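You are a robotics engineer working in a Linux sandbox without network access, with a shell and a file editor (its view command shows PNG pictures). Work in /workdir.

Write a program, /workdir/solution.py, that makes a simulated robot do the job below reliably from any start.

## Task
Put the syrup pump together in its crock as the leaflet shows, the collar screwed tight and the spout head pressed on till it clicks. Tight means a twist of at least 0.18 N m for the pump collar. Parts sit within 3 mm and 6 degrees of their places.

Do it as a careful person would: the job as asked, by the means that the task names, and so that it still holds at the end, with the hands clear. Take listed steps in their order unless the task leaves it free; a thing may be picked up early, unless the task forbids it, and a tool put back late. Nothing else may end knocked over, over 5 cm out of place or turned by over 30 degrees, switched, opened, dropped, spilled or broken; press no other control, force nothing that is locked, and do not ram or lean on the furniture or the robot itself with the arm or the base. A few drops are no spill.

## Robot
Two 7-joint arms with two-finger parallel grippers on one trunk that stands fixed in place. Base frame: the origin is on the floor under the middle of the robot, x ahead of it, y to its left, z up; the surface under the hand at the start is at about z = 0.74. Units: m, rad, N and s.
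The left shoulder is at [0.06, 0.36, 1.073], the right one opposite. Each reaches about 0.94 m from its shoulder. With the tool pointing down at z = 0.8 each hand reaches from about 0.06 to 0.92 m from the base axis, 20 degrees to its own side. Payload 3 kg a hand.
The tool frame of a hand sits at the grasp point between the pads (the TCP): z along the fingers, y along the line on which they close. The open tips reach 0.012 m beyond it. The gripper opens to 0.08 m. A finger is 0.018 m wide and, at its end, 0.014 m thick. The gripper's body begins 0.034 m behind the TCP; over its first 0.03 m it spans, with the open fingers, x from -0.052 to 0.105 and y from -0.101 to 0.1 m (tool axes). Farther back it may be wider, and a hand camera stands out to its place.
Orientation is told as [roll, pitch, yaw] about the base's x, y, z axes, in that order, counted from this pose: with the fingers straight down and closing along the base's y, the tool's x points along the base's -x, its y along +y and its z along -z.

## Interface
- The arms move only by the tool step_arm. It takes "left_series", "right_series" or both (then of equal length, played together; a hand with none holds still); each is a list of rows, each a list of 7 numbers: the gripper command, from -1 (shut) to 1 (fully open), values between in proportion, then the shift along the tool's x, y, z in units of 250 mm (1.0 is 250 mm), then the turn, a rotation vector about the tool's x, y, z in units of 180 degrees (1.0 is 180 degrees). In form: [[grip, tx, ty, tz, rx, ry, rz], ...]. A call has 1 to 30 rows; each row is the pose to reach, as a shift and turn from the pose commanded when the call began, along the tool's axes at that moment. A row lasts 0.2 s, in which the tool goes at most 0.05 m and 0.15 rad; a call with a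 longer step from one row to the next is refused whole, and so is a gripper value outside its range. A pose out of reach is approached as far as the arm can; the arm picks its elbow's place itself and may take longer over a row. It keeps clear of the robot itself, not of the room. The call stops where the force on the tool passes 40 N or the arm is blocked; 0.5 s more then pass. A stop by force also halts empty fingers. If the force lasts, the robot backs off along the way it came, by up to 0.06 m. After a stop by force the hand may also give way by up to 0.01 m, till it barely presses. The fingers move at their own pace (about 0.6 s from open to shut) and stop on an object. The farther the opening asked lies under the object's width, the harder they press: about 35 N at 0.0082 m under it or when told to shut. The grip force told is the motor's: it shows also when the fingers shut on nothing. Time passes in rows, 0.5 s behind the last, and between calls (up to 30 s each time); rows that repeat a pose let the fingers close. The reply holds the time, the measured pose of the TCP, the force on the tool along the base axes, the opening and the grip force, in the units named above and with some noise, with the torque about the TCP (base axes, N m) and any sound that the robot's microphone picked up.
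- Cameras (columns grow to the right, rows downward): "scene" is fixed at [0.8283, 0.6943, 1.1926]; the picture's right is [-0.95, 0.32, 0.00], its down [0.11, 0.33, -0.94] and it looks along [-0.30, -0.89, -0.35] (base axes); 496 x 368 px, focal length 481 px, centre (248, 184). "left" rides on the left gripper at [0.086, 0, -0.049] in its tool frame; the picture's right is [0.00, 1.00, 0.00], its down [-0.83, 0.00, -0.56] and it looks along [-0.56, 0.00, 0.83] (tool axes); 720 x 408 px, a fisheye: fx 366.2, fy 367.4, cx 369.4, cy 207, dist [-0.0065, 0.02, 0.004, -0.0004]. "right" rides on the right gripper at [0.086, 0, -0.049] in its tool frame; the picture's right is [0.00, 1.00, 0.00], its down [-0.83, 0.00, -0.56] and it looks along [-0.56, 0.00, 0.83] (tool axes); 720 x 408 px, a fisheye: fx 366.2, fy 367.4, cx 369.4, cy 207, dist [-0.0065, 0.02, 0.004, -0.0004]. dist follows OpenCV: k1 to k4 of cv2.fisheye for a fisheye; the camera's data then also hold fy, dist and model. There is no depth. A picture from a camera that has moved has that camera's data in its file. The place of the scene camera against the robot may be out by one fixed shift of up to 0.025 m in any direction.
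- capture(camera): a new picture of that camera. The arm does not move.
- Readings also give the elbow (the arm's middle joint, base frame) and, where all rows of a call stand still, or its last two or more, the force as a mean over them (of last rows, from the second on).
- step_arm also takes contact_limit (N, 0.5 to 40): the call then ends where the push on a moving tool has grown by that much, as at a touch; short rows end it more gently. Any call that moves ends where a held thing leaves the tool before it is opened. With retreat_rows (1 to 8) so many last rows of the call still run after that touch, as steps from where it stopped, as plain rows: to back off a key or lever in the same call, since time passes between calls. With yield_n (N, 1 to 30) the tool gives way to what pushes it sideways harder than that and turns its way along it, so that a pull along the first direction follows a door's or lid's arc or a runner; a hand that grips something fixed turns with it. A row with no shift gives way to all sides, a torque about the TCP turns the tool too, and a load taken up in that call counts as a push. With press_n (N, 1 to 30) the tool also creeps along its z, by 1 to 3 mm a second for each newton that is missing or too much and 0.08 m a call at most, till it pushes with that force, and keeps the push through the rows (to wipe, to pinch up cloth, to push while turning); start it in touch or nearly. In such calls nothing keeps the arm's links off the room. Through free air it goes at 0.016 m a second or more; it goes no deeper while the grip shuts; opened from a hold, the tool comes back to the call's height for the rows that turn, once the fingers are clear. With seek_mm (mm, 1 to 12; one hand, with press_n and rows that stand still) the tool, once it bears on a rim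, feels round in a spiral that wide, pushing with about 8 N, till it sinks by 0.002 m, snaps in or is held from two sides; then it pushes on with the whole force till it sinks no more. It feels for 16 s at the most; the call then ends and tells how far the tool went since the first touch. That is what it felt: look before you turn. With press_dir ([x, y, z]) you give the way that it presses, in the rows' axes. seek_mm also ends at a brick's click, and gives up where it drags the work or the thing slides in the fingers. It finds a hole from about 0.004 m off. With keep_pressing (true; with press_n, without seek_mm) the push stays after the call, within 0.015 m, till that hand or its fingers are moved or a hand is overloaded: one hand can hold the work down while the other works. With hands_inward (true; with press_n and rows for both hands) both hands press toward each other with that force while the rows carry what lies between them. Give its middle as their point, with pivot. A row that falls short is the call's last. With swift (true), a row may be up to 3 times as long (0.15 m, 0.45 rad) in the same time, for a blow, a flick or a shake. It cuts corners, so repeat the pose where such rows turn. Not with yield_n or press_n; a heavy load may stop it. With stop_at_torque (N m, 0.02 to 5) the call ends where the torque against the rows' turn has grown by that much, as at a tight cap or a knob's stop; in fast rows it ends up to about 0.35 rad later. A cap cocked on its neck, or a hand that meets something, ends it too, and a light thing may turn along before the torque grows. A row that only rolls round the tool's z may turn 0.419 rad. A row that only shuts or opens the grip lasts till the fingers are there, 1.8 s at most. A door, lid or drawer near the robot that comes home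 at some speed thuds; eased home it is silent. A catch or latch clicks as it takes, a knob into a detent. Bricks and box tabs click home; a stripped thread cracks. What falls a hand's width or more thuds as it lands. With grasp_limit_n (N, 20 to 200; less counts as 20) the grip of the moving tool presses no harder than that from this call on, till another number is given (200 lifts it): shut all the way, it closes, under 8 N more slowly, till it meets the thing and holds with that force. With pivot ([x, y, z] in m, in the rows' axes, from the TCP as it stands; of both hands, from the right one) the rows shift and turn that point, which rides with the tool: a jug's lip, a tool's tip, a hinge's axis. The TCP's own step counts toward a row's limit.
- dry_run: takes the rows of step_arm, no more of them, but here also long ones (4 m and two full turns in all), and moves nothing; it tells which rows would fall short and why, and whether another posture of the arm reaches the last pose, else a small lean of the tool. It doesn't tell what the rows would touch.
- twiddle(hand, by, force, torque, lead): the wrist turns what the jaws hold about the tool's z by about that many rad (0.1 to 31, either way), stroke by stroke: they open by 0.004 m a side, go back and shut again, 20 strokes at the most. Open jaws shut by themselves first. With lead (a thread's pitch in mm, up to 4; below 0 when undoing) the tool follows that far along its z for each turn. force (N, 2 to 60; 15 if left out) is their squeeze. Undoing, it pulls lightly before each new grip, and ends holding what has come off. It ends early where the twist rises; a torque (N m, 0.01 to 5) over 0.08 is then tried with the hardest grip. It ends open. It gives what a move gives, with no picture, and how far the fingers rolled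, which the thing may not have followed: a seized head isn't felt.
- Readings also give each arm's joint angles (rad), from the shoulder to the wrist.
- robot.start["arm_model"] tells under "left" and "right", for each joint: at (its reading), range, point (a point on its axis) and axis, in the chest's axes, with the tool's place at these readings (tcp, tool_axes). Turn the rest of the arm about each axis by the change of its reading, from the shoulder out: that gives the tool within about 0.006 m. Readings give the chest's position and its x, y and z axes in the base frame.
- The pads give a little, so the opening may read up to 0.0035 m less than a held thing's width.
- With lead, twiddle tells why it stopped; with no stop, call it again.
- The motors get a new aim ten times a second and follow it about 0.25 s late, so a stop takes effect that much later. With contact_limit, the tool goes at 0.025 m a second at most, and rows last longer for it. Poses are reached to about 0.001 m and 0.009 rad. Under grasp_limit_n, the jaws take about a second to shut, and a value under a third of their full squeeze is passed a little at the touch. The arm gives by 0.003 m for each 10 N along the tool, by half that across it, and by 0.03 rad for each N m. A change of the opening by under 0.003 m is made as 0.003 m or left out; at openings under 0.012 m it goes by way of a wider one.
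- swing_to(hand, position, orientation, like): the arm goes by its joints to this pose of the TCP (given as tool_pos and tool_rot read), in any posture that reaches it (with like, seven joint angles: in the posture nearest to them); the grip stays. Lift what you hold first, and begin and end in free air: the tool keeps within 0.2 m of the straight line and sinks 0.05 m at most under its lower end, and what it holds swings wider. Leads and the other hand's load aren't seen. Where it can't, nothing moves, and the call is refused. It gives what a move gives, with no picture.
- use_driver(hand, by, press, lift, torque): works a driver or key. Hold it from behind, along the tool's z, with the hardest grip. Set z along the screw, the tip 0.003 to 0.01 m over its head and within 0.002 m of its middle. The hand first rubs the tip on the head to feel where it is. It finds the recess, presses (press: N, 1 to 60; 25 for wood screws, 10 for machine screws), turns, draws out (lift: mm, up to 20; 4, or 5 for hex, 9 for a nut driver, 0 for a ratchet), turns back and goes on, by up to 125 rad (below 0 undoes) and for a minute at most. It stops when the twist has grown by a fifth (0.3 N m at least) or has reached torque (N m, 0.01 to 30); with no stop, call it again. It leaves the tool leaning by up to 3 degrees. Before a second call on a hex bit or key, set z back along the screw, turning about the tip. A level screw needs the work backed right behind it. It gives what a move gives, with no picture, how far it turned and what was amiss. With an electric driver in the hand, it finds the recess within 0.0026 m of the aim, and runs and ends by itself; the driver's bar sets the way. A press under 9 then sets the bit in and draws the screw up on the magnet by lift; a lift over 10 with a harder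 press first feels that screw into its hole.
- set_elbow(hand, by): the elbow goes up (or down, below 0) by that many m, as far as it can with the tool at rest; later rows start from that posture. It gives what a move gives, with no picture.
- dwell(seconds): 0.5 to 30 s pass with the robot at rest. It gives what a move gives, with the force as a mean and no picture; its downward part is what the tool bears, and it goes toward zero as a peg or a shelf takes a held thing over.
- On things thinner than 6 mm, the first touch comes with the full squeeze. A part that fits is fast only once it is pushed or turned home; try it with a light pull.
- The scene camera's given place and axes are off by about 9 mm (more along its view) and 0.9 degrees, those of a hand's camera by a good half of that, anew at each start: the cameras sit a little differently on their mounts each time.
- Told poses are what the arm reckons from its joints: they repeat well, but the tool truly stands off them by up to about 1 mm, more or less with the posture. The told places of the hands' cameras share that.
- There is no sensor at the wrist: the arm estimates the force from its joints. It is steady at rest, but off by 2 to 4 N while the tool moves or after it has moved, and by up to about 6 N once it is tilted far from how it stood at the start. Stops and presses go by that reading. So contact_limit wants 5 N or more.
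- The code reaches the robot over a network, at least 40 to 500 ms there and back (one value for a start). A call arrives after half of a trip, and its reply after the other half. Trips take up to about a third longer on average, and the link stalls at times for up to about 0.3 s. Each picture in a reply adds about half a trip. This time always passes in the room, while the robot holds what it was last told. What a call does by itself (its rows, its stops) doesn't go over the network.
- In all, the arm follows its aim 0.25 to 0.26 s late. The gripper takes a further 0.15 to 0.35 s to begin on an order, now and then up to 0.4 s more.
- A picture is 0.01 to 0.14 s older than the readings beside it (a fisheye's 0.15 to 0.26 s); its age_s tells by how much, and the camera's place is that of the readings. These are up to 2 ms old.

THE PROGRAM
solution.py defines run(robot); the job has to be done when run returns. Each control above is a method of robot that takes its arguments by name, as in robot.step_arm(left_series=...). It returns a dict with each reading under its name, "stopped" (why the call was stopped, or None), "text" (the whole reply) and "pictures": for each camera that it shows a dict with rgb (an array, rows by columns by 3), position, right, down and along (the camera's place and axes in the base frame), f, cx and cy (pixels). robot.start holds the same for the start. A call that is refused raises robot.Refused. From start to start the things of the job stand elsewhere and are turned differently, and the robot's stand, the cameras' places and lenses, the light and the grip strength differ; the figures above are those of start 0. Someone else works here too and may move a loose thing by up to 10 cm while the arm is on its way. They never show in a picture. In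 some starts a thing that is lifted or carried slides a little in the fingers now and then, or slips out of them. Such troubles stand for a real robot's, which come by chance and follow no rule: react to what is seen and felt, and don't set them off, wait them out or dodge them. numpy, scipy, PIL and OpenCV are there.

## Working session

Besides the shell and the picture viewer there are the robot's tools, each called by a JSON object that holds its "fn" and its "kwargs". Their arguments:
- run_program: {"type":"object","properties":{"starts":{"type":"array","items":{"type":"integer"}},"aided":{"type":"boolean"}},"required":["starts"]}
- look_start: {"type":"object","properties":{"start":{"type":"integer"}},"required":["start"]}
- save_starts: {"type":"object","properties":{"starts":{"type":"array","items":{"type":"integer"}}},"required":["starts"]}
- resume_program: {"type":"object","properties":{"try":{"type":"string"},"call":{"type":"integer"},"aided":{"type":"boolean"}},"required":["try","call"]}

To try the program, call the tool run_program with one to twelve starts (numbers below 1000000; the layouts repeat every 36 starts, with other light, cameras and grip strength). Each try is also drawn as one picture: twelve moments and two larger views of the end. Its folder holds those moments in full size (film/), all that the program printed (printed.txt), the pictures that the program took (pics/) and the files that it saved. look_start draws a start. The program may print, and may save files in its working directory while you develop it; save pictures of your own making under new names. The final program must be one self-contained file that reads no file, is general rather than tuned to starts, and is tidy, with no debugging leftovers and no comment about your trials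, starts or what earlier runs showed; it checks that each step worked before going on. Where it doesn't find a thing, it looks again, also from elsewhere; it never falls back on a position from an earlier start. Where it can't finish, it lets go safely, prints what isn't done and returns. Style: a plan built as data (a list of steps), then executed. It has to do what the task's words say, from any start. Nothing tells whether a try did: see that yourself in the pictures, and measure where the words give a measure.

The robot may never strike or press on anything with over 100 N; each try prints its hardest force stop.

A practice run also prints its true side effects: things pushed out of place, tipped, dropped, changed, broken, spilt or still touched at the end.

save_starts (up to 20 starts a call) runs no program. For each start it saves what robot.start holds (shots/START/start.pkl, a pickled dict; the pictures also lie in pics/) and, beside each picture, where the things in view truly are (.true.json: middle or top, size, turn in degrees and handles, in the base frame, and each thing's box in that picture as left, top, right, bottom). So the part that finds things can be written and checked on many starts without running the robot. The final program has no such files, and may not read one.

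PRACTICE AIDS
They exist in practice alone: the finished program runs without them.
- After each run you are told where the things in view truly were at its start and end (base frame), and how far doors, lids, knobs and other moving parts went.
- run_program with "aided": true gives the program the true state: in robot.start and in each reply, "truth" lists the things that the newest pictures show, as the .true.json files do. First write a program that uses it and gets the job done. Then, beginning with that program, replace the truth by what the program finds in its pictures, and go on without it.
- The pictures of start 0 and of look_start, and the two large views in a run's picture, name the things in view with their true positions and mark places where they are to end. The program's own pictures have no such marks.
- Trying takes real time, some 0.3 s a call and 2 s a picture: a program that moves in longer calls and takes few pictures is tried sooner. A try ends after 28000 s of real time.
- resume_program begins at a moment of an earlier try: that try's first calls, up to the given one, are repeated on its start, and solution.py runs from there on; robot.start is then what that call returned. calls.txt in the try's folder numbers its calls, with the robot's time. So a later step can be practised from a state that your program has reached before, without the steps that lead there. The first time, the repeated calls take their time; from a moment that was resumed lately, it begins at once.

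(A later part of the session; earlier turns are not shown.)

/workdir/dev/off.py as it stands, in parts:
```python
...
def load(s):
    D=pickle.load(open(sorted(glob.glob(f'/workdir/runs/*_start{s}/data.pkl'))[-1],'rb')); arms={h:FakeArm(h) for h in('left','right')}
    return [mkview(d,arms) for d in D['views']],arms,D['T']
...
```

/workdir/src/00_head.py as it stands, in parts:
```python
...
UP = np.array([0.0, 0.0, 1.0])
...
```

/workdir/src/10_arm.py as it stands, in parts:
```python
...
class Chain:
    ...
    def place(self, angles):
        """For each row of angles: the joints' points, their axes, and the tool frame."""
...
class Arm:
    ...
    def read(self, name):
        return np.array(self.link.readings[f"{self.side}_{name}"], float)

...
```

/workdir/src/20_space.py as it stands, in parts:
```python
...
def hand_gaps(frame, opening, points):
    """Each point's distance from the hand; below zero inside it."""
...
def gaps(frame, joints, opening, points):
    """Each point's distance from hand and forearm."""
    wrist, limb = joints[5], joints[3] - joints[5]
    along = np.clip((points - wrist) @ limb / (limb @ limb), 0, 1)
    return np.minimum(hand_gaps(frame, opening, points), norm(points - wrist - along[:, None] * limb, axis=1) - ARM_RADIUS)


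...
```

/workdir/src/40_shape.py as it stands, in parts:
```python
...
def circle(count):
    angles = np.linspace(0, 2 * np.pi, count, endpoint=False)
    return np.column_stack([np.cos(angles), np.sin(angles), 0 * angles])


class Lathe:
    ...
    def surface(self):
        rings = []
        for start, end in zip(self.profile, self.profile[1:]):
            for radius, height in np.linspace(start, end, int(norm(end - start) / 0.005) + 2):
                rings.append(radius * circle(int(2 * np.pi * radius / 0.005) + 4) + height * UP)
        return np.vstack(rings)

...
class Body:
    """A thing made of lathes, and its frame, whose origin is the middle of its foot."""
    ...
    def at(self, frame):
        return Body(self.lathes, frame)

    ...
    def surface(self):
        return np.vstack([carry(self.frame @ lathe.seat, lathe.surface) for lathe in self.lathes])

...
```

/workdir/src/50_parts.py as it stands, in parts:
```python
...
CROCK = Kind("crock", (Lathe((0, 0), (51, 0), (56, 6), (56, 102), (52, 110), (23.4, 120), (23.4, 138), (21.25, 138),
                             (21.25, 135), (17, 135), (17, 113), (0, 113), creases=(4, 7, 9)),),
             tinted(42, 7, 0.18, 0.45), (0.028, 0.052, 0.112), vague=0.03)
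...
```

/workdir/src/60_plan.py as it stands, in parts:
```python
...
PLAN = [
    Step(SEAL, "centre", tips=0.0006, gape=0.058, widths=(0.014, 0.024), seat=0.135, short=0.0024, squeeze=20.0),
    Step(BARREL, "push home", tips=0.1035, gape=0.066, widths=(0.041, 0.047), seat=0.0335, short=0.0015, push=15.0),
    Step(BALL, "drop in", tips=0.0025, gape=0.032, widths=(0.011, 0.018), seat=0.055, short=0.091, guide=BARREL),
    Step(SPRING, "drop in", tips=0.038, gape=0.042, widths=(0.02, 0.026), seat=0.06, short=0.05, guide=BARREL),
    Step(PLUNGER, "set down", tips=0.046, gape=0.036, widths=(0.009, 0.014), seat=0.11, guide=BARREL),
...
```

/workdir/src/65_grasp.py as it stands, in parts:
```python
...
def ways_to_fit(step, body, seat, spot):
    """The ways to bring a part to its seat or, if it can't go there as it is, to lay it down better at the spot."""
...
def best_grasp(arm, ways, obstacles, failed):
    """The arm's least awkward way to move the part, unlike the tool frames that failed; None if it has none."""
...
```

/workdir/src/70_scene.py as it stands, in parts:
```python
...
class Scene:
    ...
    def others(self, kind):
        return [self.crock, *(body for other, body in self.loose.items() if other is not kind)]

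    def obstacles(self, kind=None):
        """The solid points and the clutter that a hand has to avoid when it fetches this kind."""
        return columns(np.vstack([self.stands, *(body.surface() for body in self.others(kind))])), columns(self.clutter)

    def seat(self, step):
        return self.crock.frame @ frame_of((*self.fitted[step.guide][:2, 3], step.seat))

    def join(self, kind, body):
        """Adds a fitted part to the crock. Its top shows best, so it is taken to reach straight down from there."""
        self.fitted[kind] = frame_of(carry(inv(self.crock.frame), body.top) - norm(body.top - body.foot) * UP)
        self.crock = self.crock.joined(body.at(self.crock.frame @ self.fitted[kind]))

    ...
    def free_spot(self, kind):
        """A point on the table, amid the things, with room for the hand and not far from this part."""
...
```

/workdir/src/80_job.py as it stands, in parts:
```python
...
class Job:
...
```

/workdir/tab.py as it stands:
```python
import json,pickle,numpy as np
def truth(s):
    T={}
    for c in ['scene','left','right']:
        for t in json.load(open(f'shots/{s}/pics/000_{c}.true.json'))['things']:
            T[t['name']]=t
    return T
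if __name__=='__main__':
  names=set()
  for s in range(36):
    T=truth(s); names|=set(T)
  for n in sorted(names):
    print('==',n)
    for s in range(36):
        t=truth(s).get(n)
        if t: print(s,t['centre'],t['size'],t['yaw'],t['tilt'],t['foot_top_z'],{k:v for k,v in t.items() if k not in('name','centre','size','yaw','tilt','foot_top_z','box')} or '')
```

View /workdir/runs/063_start28/film.png

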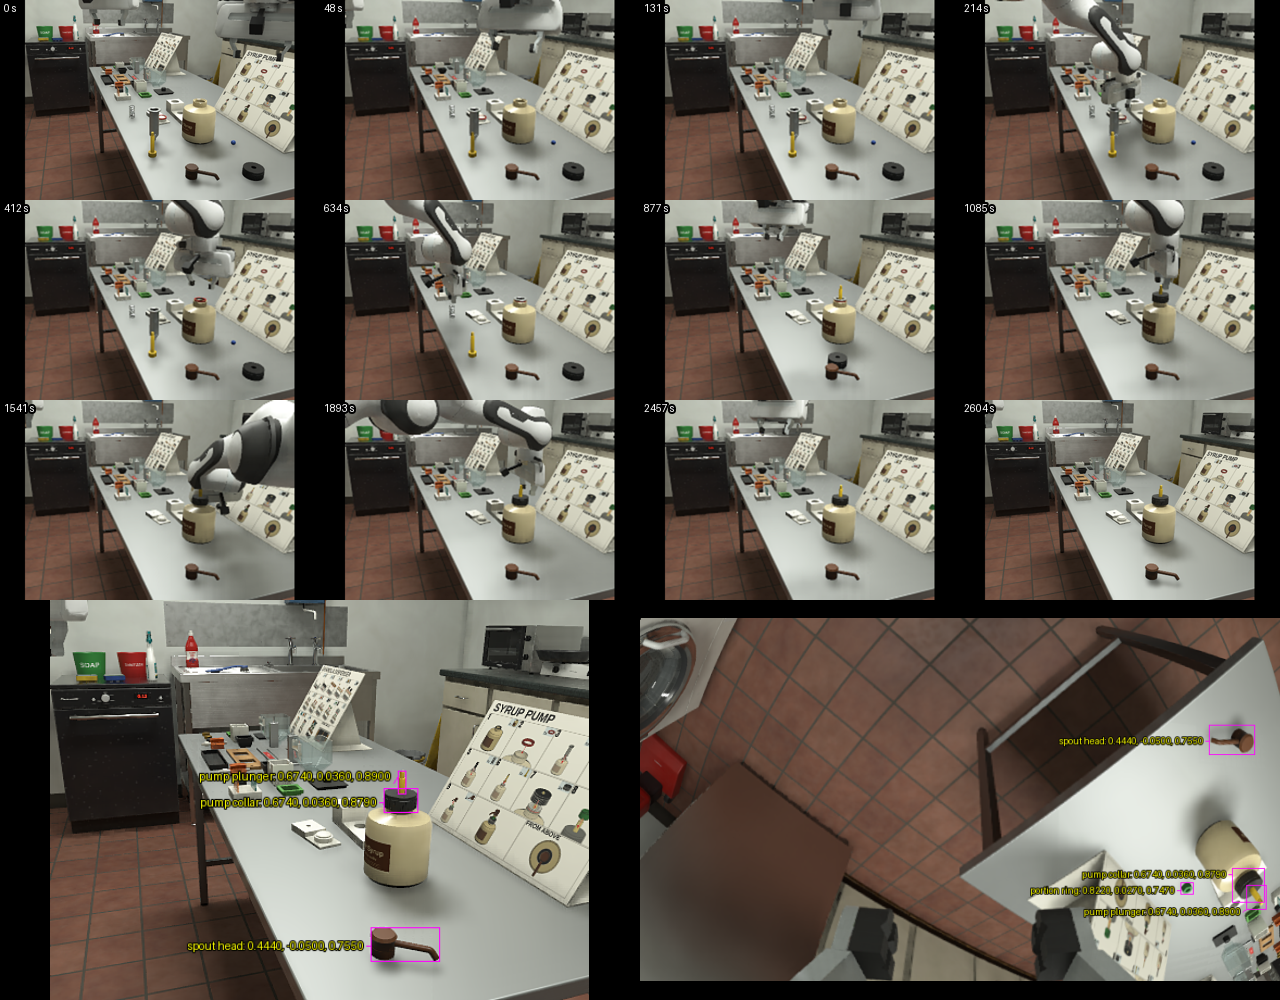

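```bash
cd /workdir && ls runs/063_start28/film runs/063_start28/*.pkl; cat dev/off.py; cat dev/g1.py | head -60
```

```text
runs/063_start28/state_1003.pkl
runs/063_start28/state_1021.pkl
runs/063_start28/state_1119.pkl
runs/063_start28/state_1137.pkl
runs/063_start28/state_117.pkl
runs/063_start28/state_1235.pkl
runs/063_start28/state_1253.pkl
runs/063_start28/state_1351.pkl
runs/063_start28/state_1369.pkl
runs/063_start28/state_232.pkl
runs/063_start28/state_292.pkl
runs/063_start28/state_334.pkl
runs/063_start28/state_388.pkl
runs/063_start28/state_435.pkl
runs/063_start28/state_463.pkl
runs/063_start28/state_555.pkl
runs/063_start28/state_655.pkl
runs/063_start28/state_673.pkl
runs/063_start28/state_771.pkl
runs/063_start28/state_789.pkl
runs/063_start28/state_887.pkl
runs/063_start28/state_905.pkl
runs/063_start28/views.pkl

runs/063_start28/film:
00_0s.png
01_48s.png
02_131s.png
03_214s.png
04_412s.png
05_634s.png
06_877s.png
07_1085s.png
08_1541s.png
09_1893s.png
10_2457s.png
11_2604s.png
"""offline harness: execs the src modules, loads saved views"""
import glob,pickle,sys,time
for f in sorted(glob.glob('/workdir/src/[0-6]*.py')): exec(compile(open(f).read(),f,'exec'))
np.set_printoptions(precision=4,suppress=True,linewidth=200)
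cv2.setNumThreads(1)
class FakeLink:
    def __init__(s,k=0): s.readings=pickle.load(open(f'/workdir/shots/{k}/start.pkl','rb'))
def FakeArm(side): return Arm(FakeLink(),side)
def mkview(d,arms):
    h=d['hand']; a=arms[h]; p=d['pose'] if 'pose' in d else np.array([*d['pos'],*d['rot']]); a.link.readings.update({h+'_tool_pos':p[:3],h+'_tool_rot':p[3:],h+'_opening':d['w']}); v=View(d['pic'],a); v.tag=d.get('tag'); v.p=p; v.w=d['w']; v.d=d; return v
def load(s):
    D=pickle.load(open(sorted(glob.glob(f'/workdir/runs/*_start{s}/data.pkl'))[-1],'rb')); arms={h:FakeArm(h) for h in('left','right')}
    return [mkview(d,arms) for d in D['views']],arms,D['T']
STARTS=[2,5,6,7,8,12,13,18,22,24,32,34]
def overlay(view,bodies,size=300,zoom=None,others=()):
    P=np.vstack([b.outline(view,[o for o in (*bodies,*others) if o is not b])[1] for b in bodies])
    if not len(P): return np.zeros((size,size,3),'u1')
    c=(P.min(0)+P.max(0))/2; z=zoom or size/(np.ptp(P,axis=0).max()+16)
    M=np.array([[-z,0,size/2+z*c[0]],[0,-z,size/2+z*c[1]]])
    im=cv2.warpAffine(view.rgb,M,(size,size),flags=cv2.INTER_CUBIC)
    for p in P@M[:,:2].T+M[:,2]: cv2.circle(im,(int(p[0]*16),int(p[1]*16)),14,(255,0,255),-1,cv2.LINE_AA,4)
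    return im
def show(ims,n=4,name='a'):
    ims=list(ims); ims+= [np.zeros_like(ims[0])]*(-len(ims)%n)
    cv2.imwrite(f'/workdir/pics/{name}.png',np.vstack([np.hstack(ims[i:i+n]) for i in range(0,len(ims),n)])[...,::-1])
def loadc(s):
    V,arms,T=load(s); M=pickle.load(open('/workdir/dev/mounts.pkl','rb'))[s]
    for h in arms: arms[h].mount=M[0][h]
    return V,arms,T
def tomo(items,rr,zr,res=0.25,nang=72):
    r=np.arange(rr[0],rr[1],res)/1e3; z=np.arange(zr[1],zr[0],-res)/1e3; acc=np.zeros((len(z),len(r))); cnt=acc+1e-3
    an=np.linspace(0,2*np.pi,nang,endpoint=False); U=np.stack([np.cos(an),np.sin(an),0*an],-1); Tn=np.stack([-np.sin(an),np.cos(an),0*an],-1)
    for v,fr in items:
        P=carry(fr,r[None,:,None,None]*U+z[:,None,None,None]*UP); p=v.project(P); t=unit(v.project(P[::4,::4]+1e-4*Tn@fr[:3,:3].T)-p[::4,::4]); t=np.repeat(np.repeat(t,4,0),4,1)[:len(z),:len(r)]
        n=t[...,::-1]*[1,-1]; g=[np.linalg.norm(sample(v.smooth,p+(k+.5)*n)-sample(v.smooth,p+(k-.5)*n),axis=-1) for k in(-1.5,0,1.5)]
        e=(g[1]-0.5*(g[0]+g[2]))/(np.maximum(np.maximum(g[0],g[2]),g[1])+4*v.grain); ok=v.shows(p); acc+=(e*ok).sum(-1); cnt+=ok.sum(-1)
    return acc/cnt,r*1e3,z*1e3
def tomo_img(a,r,z,zoom=2,peaks=True):
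    from scipy.ndimage import maximum_filter
    im=cv2.applyColorMap(np.clip(a/a.max()*255,0,255).astype('u1'),cv2.COLORMAP_INFERNO)[...,::-1]; im=np.ascontiguousarray(cv2.resize(im,None,fx=zoom,fy=zoom))
    pk=np.argwhere((a==maximum_filter(a,7))&(a>0.25*a.max())); pk=sorted(pk,key=lambda p:-a[p[0],p[1]])[:10]
    print([(float(round(r[j],2)),float(round(z[i],2)),float(round(a[i,j],2))) for i,j in pk])
    for i,j in pk: cv2.putText(im,f'{r[j]:.1f},{z[i]:.1f}',(int(j*zoom)+4,int(i*zoom)),0,0.38,(0,255,255))
    return im
KN={'syrup crock':CROCK,'neck seal':SEAL,'pump barrel':BARREL,'valve ball':BALL,'pump spring':SPRING,'pump plunger':PLUNGER,'portion ring':RING,'pump collar':COLLAR,'spout head':SPOUT}
def true_body(T,n):
    t=T[n]; P=np.array([*t['centre'][:2],0.756 if n=='neck seal' else 0.74]); d=np.radians(t['yaw']-90)
    if n=='spout head': P=P-0.028*np.array([np.cos(d),np.sin(d),0])
    return Body(KN[n].lathes,frame_of(P,(0,0,d)))
def loadr(run):
    D=pickle.load(open(glob.glob(f'/workdir/runs/{run}/views.pkl')[0],'rb')); arms={h:FakeArm(h) for h in('left','right')}
    for h in arms: arms[h].mount=D['mounts'][h]
    for d in D['views']: d['pic']['rgb']=cv2.imdecode(d['pic']['rgb'],1)
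    return [mkview(d,arms) for d in D['views']],arms,D['notes']
def crop(v,P,size=400,zoom=2.5):
    c=v.project(np.array(P,float)); M=np.array([[-zoom,0,size/2+zoom*c[0]],[0,-zoom,size/2+zoom*c[1]]]); return cv2.warpAffine(v.rgb,M,(size,size),flags=cv2.INTER_CUBIC)
def note(*a,**k): pass
exec(open('/workdir/dev/off.py').read())
arms=[FakeArm(h) for h in('left','right')]
crock=Body(CROCK.lathes,frame_of((0.6,-0.05,0.74),(0,0,2.0))); obst=(columns(crock.surface()),np.zeros((0,3)))
rng=np.random.default_rng(0)
for step in PLAN:
    k=step.kind
    for fall in ((0,0),)+k.falls:
        out=[]; t0=time.time()
        for i in range(5):
            a=rng.uniform(0,6.28); P=crock.foot+rng.uniform(0.14,0.28)*np.array([np.cos(a),np.sin(a),0]); b=fallen(k,fall).moved(P*[1,1,0],rng.uniform(0,6.28)*UP)
            seat=raised(crock.frame@frame_of(step.seat*UP),step.short)
            w=ways_aside(step,b,np.array([0.5,0.15,0.74]),0) or ways_upright(step,b,alike(step,b.at(seat)))
            G=[g for g in (best_grasp(arm,w,obst,[]) for arm in arms) if g]
            if not G: out.append(f'none@{P[0]:.2f}'); continue
            g=min(G,key=lambda g:g.cost); T=g.start@inv(g.held); U=g.end@inv(g.held)
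            out.append(f"{g.arm.side[0]}{g.cost:.1f} {np.degrees(np.arccos(min(1,-T[2,2]))):.0f}/{np.degrees(np.arccos(min(1,-U[2,2]))):.0f} off{norm(inv(g.held)[:2,3])*1e3:.0f}")
        print(k.name,fall,w.step.finish,f'{(time.time()-t0)/5:.1f}s |',' | '.join(out))
```

```bash
cd /workdir && cat > dev/st.py <<'E'
"""offline: load a saved state into a Job"""
import glob,pickle,sys,time
for f in sorted(glob.glob('/workdir/src/*.py')): exec(compile(open(f).read(),f,'exec'))
np.set_printoptions(precision=4,suppress=True,linewidth=200)
def note(*a,**k): pass
KINDS={k.name:k for k in (CROCK,*(s.kind for s in PLAN))}
class R:
    Refused=KeyError
    def __init__(s): s.start=pickle.load(open('/workdir/shots/0/start.pkl','rb'))
def state(path):
    D=pickle.load(open(path,'rb')); r=R(); r.start['arm_model']=D['model']; J=Job(r); S=J.scene
    S.crock=S.crock.at(D['crock'])
    for n,f in D['fitted'].items():
        if n!='crock': S.join(KINDS[n],Body(KINDS[n].lathes,D['crock']@f))
    S.loose={KINDS[n]:Body(KINDS[n].lathes,f) for n,f in D['loose'].items()}; S.stands,S.clutter,S.on_table=D['stands'],D['clutter'],D['on_table']
    J.to_do=J.to_do[-D['left']:]; J.failed=D['failed']; J.T=D['T']
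    return J
def top(S,extra=(),name='a',c=None,sc=1000):
    import matplotlib; 
def plan_img(S,extra=(),sc=900):
    im=np.full((900,900,3),255,'u1'); c=S.crock.foot
    def px(P): return np.c_[450-(P[:,1]-c[1])*sc,450-(P[:,0]-c[0])*sc].astype(int)
    for P in (S.clutter,S.stands,*[b.surface() for b in S.others(None)]):
        P=P[np.argsort(P[:,2])]
        col=cv2.applyColorMap(np.clip((P[:,2]-.74)/.3*255,0,255).astype('u1')[:,None],cv2.COLORMAP_JET)[:,0] if len(P) else []
        for p,k in zip(px(P),col): cv2.circle(im,tuple(map(int,p)),1,tuple(map(int,k)),-1)
    for P in extra: cv2.polylines(im,[px(P).astype(np.int32)],False,(0,0,0),1)
    return im
E
cat > dev/t22.py <<'E'
exec(open('/workdir/dev/st.py').read())
J=state('/workdir/runs/063_start28/state_655.pkl'); S=J.scene; step=J.to_do[0]; kind=step.kind
spot,obst=S.free_spot(kind),S.obstacles(kind); ex=[]
for ways in ways_to_fit(step,S.loose[kind],S.seat(step),spot):
  for arm in S.arms:
    g=best_grasp(arm,ways,obst,[])
    if not g: print(arm.side,None); continue
    T=g.start@inv(g.held); jo=arm.chain.place(g.taking_posture[None])[0][0]
    print(arm.side,g.cost,g.taking_posture,T[:3,2]); print(jo)
    for P in obst:
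        d=gaps(T,jo,step.gape,P); print(' least',d.min(),P[d.argmin()],(d<0.003).sum(), 'hand',hand_gaps(T,step.gape,P).min())
    ex.append(np.vstack([jo,T[:3,3]]))
im=plan_img(S,ex); f=cv2.imread('/workdir/runs/063_start28/film/08_1541s.png'); f=cv2.resize(f,None,fx=900/f.shape[0]*0.8,fy=900/f.shape[0]*0.8); f=np.pad(f,((0,900-f.shape[0]),(0,0),(0,0)))
cv2.imwrite('/workdir/pics/a.png',np.hstack([im[:,100:800],f[:,300:]]))
print({k:(v['centre'],v['size'],v['yaw']) for k,v in J.T.items() if 'leaf' in k})
E
python3 dev/t22.py
```

```text
left 36.38882391616359 [ 0.3845  1.3502  0.      0.7549  0.2528  0.8133 -0.8163] [ 0.1478 -0.2559 -0.9553]
[[0.0599 0.36   1.073 ]
 [0.0599 0.36   1.073 ]
 [0.3457 0.2444 1.1421]
 [0.3625 0.2376 1.0616]
 [0.7077 0.0979 0.9371]
 [0.7077 0.0979 0.9371]
 [0.8079 0.0526 0.8527]]
 least -0.007805916211243477 [0.7223 0.0108 0.846 ] 104 hand -0.007805916211243477
 least 0.06621332601336352 [0.9412 0.0215 0.76  ] 0 hand 0.06621332601336352
right 15.104687130956673 [ 0.4622  1.39    0.      0.7389  0.1278  0.6232 -0.2816] [ 0.3089  0.2371 -0.9211]
[[ 0.0599 -0.36    1.073 ]
 [ 0.0599 -0.36    1.073 ]
 [ 0.3382 -0.2214  1.1298]
 [ 0.3514 -0.2148  1.0486]
 [ 0.6821 -0.0501  0.9153]
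 [ 0.6821 -0.0501  0.9153]
 [ 0.7918  0.0033  0.8497]]
 least -0.004710950554758744 [0.6775 0.0082 0.8911] 52 hand -0.0022797527573212156
 least 0.007597244112571238 [ 0.8662 -0.0785  0.784 ] 0 hand 0.007597244112571238
{'syrup pump leaflet': ([0.902, -0.155, 0.873], [0.42, 0.193, 0.265], -134.0)}
```

View /workdir/pics/a.png

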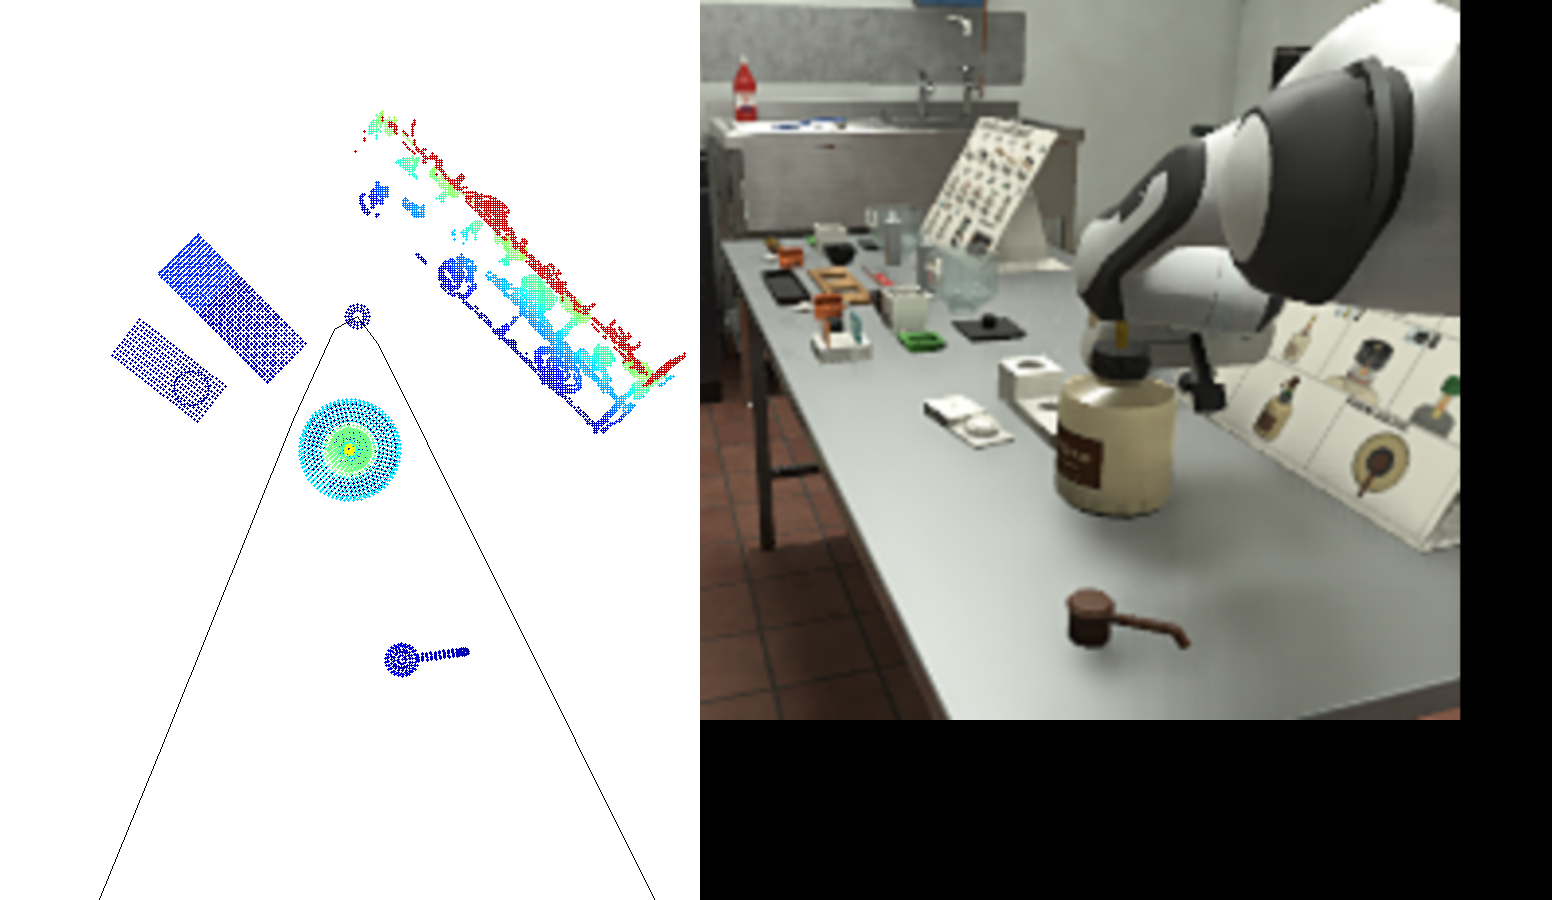

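```bash
cd /workdir && cat dev/cam.py | head -40; ls runs/063_start28 | head -40; cat runs/063_start28/calls.txt | sed -n 778,784p | cut -c1-400; ls runs/063_start28/pics | head; cat dev/true.py | head -30; cat dev/lay.py | head -50
```

```text
import numpy as np, cv2, pickle
from scipy.spatial.transform import Rotation as Rot
R0=np.diag([-1.,1.,-1.])
def rpy2R(r): return Rot.from_euler('xyz',r).as_matrix()@R0
class Cam:
    def __init__(s,p):
        s.p=p; s.o=np.array(p['position']); s.R=Rot.from_matrix(np.array([p['right'],p['down'],p['along']]).T).as_matrix(); s.rgb=p['rgb']
    def proj(s,P):
        q=(np.asarray(P)-s.o)@s.R; r=np.hypot(q[...,0],q[...,1])+1e-12; t=np.arctan2(r,q[...,2]); k=s.p['dist']; t2=t*t
        d=t*(1+t2*(k[0]+t2*(k[1]+t2*(k[2]+t2*k[3]))))/r
        return np.stack([s.p['cx']+s.p['f']*d*q[...,0],s.p['cy']+s.p['fy']*d*q[...,1]],-1)
    def ray(s,uv):
        uv=np.asarray(uv,float); x=(uv[...,0]-s.p['cx'])/s.p['f']; y=(uv[...,1]-s.p['cy'])/s.p['fy']; d=np.hypot(x,y)+1e-12; t=d.copy(); k=s.p['dist']
        for _ in range(8): t2=t*t; t=d/(1+t2*(k[0]+t2*(k[1]+t2*(k[2]+t2*k[3]))))
        return np.stack([np.sin(t)*x/d,np.sin(t)*y/d,np.cos(t)],-1)@s.R.T
def plane_view(c,o,u,v,ur,vr,res):
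    """picture of the plane o+a*u+b*v with a mm grid"""
    a=np.arange(ur[0],ur[1],res); b=np.arange(vr[1],vr[0],-res)
    P=np.array(o)+a[None,:,None]*np.array(u)+b[:,None,None]*np.array(v)
    m=c.proj(P).astype('f4'); im=cv2.remap(c.rgb,m[...,0],m[...,1],cv2.INTER_CUBIC)
    return im,a,b
def grid(im,a,b,step=0.01):
    im=im.copy(); ov=im.copy()
    for x in np.arange(np.ceil(a[0]/step),a[-1]/step)*step:
        i=int(round((x-a[0])/(a[1]-a[0]))); cv2.line(ov,(i,0),(i,len(b)),(0,200,255),1); cv2.putText(im,f'{x*1000:.0f}',(i+1,10),0,0.33,(255,0,255),1);cv2.putText(ov,f'{x*1000:.0f}',(i+1,10),0,0.33,(255,0,255),1)
    for y in np.arange(np.ceil(b[-1]/step),b[0]/step)*step:
        i=int(round((y-b[0])/(b[1]-b[0]))); cv2.line(ov,(0,i),(len(a),i),(0,200,255),1); cv2.putText(im,f'{y*1000:.0f}',(0,i-1),0,0.33,(255,0,255),1); cv2.putText(ov,f'{y*1000:.0f}',(0,i-1),0,0.33,(255,0,255),1)
    return cv2.addWeighted(im,0.7,ov,0.3,0)
calls.txt
film
film.png
log.txt
pics
printed.txt
solution.py
state_1003.pkl
state_1021.pkl
state_1119.pkl
state_1137.pkl
state_117.pkl
state_1235.pkl
state_1253.pkl
state_1351.pkl
state_1369.pkl
state_232.pkl
state_292.pkl
state_334.pkl
state_388.pkl
state_435.pkl
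state_463.pkl
state_555.pkl
state_655.pkl
state_673.pkl
state_771.pkl
state_789.pkl
state_887.pkl
state_905.pkl
trace.txt
views.pkl
778 1534.3 s capture
779 1540.8 s step_arm
780 1541.8 s step_arm
781 1543.0 s dwell
782 1543.1 s capture
783 1544.7 s step_arm
784 1545.6 s step_arm
000_left.json
000_left.png
000_right.json
000_right.png
000_scene.json
000_scene.png
011_left.json
011_left.png
016_right.json
016_right.png
TRUE=[{'name': 'pump barrel', 'centre': [0.73, 0.154, 0.796], 'size': [0.045, 0.045, 0.112], 'yaw': 41.0, 'tilt': 0, 'foot_top_z': [0.74, 0.852], 'box': [624, 166, 682, 226]}, {'name': 'valve ball', 'centre': [0.502, 0.066, 0.748], 'size': [0.016, 0.016, 0.016], 'yaw': -25.0, 'tilt': 0, 'foot_top_z': [0.74, 0.756], 'box': [615, -3, 632, 15]}, {'name': 'pump spring', 'centre': [0.845, 0.256, 0.765], 'size': [0.024, 0.023, 0.05], 'yaw': -25.0, 'tilt': 0, 'foot_top_z': [0.74, 0.79], 'box': [641, 224, 667, 252]}, {'name': 'pump plunger', 'centre': [0.783, 0.223, 0.779], 'size': [0.025, 0.025, 0.079], 'yaw': -146.0, 'tilt': 0, 'foot_top_z': [0.74, 0.819], 'box': [641, 199, 675, 231]}, {'name': 'portion ring', 'centre': [0.311, -0.032, 0.747], 'size': [0.026, 0.026, 0.015], 'yaw': -67.0, 'tilt': 0, 'foot_top_z': [0.74, 0.755], 'box': [541, -188, 589, -149]}, {'name': 'pump collar', 'centre': [0.54, -0.265, 0.752], 'size': [0.055, 0.055, 0.024], 'yaw': 128.0, 'tilt': 0, 'foot_top_z': [0.74, 0.764], 'box': [315, -20, 371, 34]}, {'name': 'spout head', 'centre': [0.425, -0.142, 0.755], 'size': [0.036, 0.092, 0.031], 'yaw': -65.0, 'tilt': 0, 'foot_top_z': [0.74, 0.771], 'box': [445, -132, 502, -50]}, {'name': 'valve rest', 'centre': [0.687, 0.245, 0.75], 'size': [0.12, 0.05, 0.021], 'yaw': -109.0, 'tilt': 0, 'foot_top_z': [0.74, 0.761], 'box': [645, 118, 707, 179]}, {'name':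 'syrup pump leaflet', 'centre': [0.816, -0.254, 0.873], 'size': [0.42, 0.193, 0.265], 'yaw': -139.0, 'tilt': 0, 'foot_top_z': [0.74, 1.005], 'box': [113, 59, 484, 451]}, {'name': 'syrup crock', 'centre': [0.636, 0.0, 0.809], 'size': [0.112, 0.112, 0.138], 'yaw': -135.0, 'tilt': 0, 'foot_top_z': [0.74, 0.878], 'box': [516, 52, 646, 181]}, {'name': 'drying block', 'centre': [0.795, 0.131, 0.765], 'size': [0.17, 0.06, 0.05], 'yaw': -135.0, 'tilt': 0, 'foot_top_z': [0.74, 0.79], 'box': [568, 172, 646, 267]}]
import sys; sys.path.insert(0,'/workdir')
from tab import truth
import numpy as np, cv2
from PIL import Image
col={'neck seal':(220,0,0),'pump barrel':(120,120,120),'valve ball':(0,0,255),'pump spring':(0,200,200),'pump plunger':(220,180,0),'portion ring':(0,160,0),'pump collar':(0,0,0),'syrup crock':(200,170,120),'spout head':(120,60,20)}
S=np.full((6*200,6*260,3),255,'u1')
for s in range(36):
    T=truth(s); im=np.full((200,260,3),255,'u1'); k=210
    px=lambda p:(np.array([(0.68-p[1])*k,(1.12-p[0])*k])*16).astype(int)
    for n,t in T.items():
        c=np.array(t['centre'][:2]); a=np.radians(t['yaw']); u=np.array([np.cos(a),np.sin(a)]); v=np.array([-u[1],u[0]]); sx,sy=np.array(t['size'][:2])/2
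        if n in col and n!='spout head': cv2.circle(im,tuple(map(int,px(c))),int(sx*k*16),col[n],-1,cv2.LINE_AA,4)
        else: cv2.polylines(im,[np.array([px(c+i*sx*u+j*sy*v) for i,j in((1,1),(1,-1),(-1,-1),(-1,1))])],True,col.get(n,(255,0,255)),1,cv2.LINE_AA,4)
    cv2.putText(im,str(s),(3,12),0,0.45,(0,0,0)); im[0]=0; im[:,0]=0
    S[s//6*200:s//6*200+200,s%6*260:s%6*260+260]=im
    miss=[n for n in col if n not in T]
    out=[]
    for o in('drying block','valve rest','syrup pump leaflet'):
        if o not in T: out.append(o+' ?'); continue
        t=T[o]; a=np.radians(t['yaw']); R=np.array([[np.cos(a),np.sin(a)],[-np.sin(a),np.cos(a)]])
        d=sorted((float(np.linalg.norm(np.maximum(np.abs(R@(np.array(T[n]['centre'][:2])-t['centre'][:2]))-np.array(t['size'][:2])/2,0))),n.split()[-1]) for n in col if n in T and not(o=='valve rest' and n=='neck seal'))
        out.append(o.split()[-1]+':'+','.join(f'{n} {x*1000:.0f}' for x,n in d if x<0.09))
    print(s,*out,miss or '',sep=' | ')
Image.fromarray(S).save('pics/a.png')
```

```bash
cd /workdir && cat > dev/t23.py <<'E'
exec(open('/workdir/dev/st.py').read())
import json
run='/workdir/runs/063_start28'
J=state(run+'/state_655.pkl'); S=J.scene
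D=pickle.load(open(run+'/views.pkl','rb')); d=[d for d in D['views'] if d['n']==782][0]
c=json.load(open(run+'/pics/000_scene.json')); print({k:v for k,v in c.items() if k!='rgb'})
arm=S.arms[1]; P,A,T=[x[0] for x in arm.chain.place(np.array(d['q'])[None])]; print(d['q']); print(P); print(A); print(T[:3,3])
im=cv2.imread(run+'/film/08_1541s.png'); print(im.shape); z=3; im=cv2.resize(im,None,fx=z,fy=z,interpolation=cv2.INTER_CUBIC)
Rm=np.array([c['right'],c['down'],c['along']])
def pr(p):
    q=Rm@(p-np.array(c['position'])); return (np.array([c['cx'],c['cy']])+c['f']*q[:2]/q[2])*z, c['f']*z/q[2]
side=A[5]*np.sign(A[5][1]); print('sign',np.sign(A[5][1])); f=A[4]*np.sign(A[4]@(P[5]-P[3])); w=P[5]
for a,b,r,col in ((w+0.08*side,w+0.08*side-0.0*f,0.05,(0,0,255)),(w,w,0.05,(255,0,0)),(w+0.07*side-0.15*f,w+0.07*side-0.15*f,0.04,(0,255,255)),(w-0.27*f,w-0.27*f,0.06,(0,255,0))):
    p,k=pr(a); cv2.circle(im,tuple(map(int,p)),int(r*k),col,1,cv2.LINE_AA)
for q in (S.crock.foot+0.19*UP,T[:3,3],P[6]): cv2.circle(im,tuple(map(int,pr(q)[0])),4,(255,0,255),-1)
cv2.imwrite('/workdir/pics/a.png',im[:900,500:])
E
python3 dev/t23.py
```

```text
{'position': [-0.129, -0.216, 1.1547], 'right': [0.4277, -0.9039, 0.0], 'down': [-0.2811, -0.133, -0.9504], 'along': [0.8591, 0.4065, -0.311], 'f': 486.8, 'cx': 248.0, 'cy': 184.0, 'age_s': 0.114}
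[0.449, 1.264, 0.03, 0.845, 0.101, 0.618, -0.269]
[[ 0.0599 -0.36    1.073 ]
 [ 0.0599 -0.36    1.073 ]
 [ 0.3313 -0.2293  1.1684]
 [ 0.3526 -0.2162  1.0898]
 [ 0.6847 -0.0485  0.9639]
 [ 0.6847 -0.0485  0.9639]
 [ 0.7952  0.0069  0.9014]]
[[ 0.      0.      1.    ]
 [-0.434   0.9009  0.    ]
 [ 0.8588  0.4138  0.302 ]
 [-0.442   0.8965  0.0286]
 [ 0.7637  0.3929 -0.5122]
 [-0.3923  0.9126  0.1151]
 [ 0.3254  0.2547 -0.9106]]
[0.8278 0.0324 0.8104]
(400, 640, 3)
sign 1.0
```

View /workdir/pics/a.png

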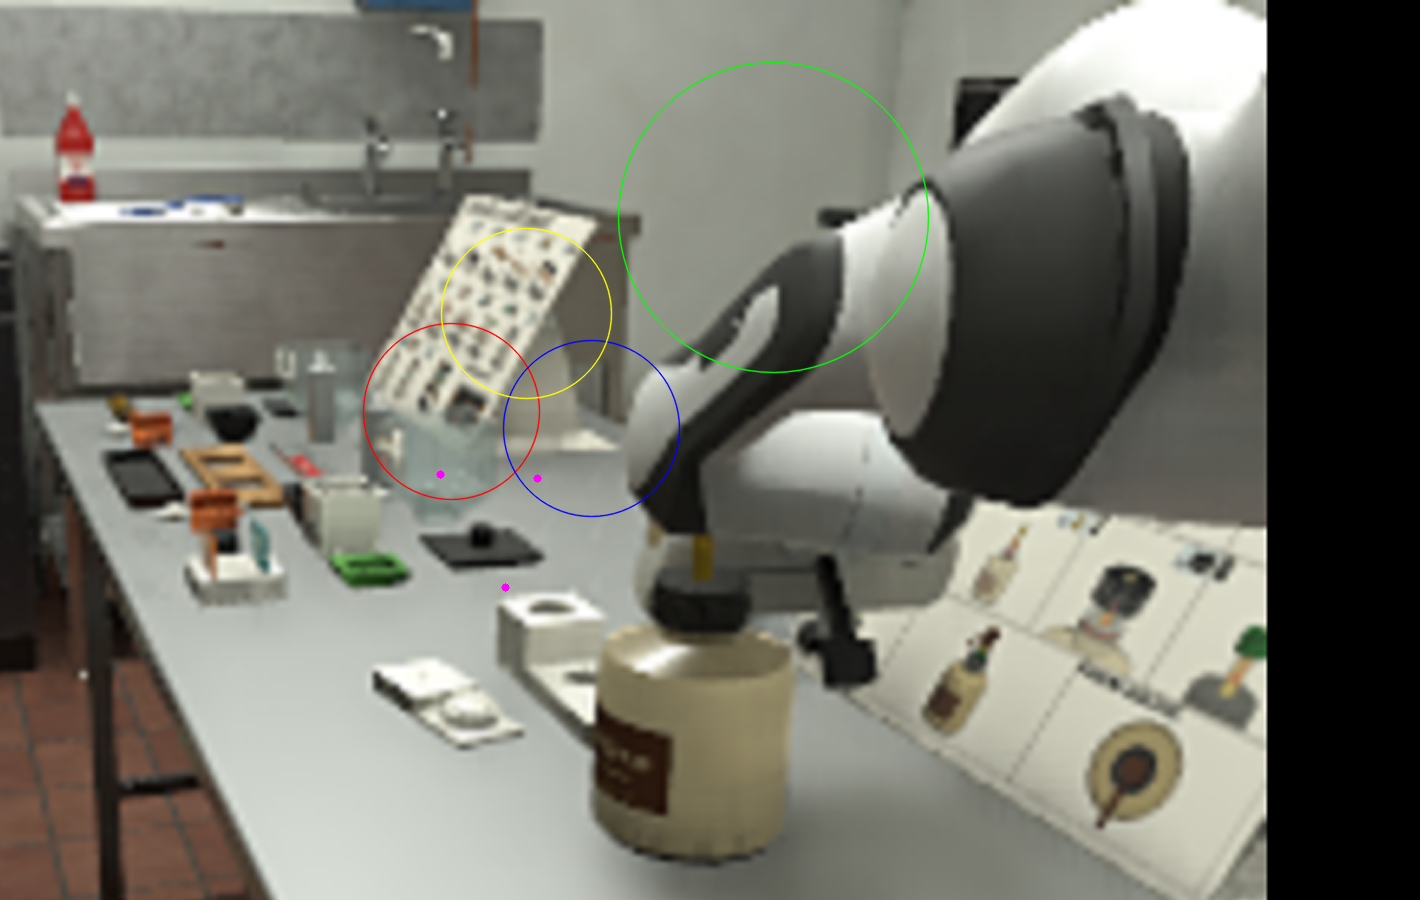

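```bash
cd /workdir && sed -i "s|^Rm=|c.update(cx=320,cy=200,f=c['f']*400/368); Rm=|; s|im\[:900,500:\]|im[:900,900:1800]|; s|print(d\['q'\]); print(P); print(A); ||" dev/t23.py && python3 dev/t23.py | tail -2
```

```text
(400, 640, 3)
sign 1.0
```

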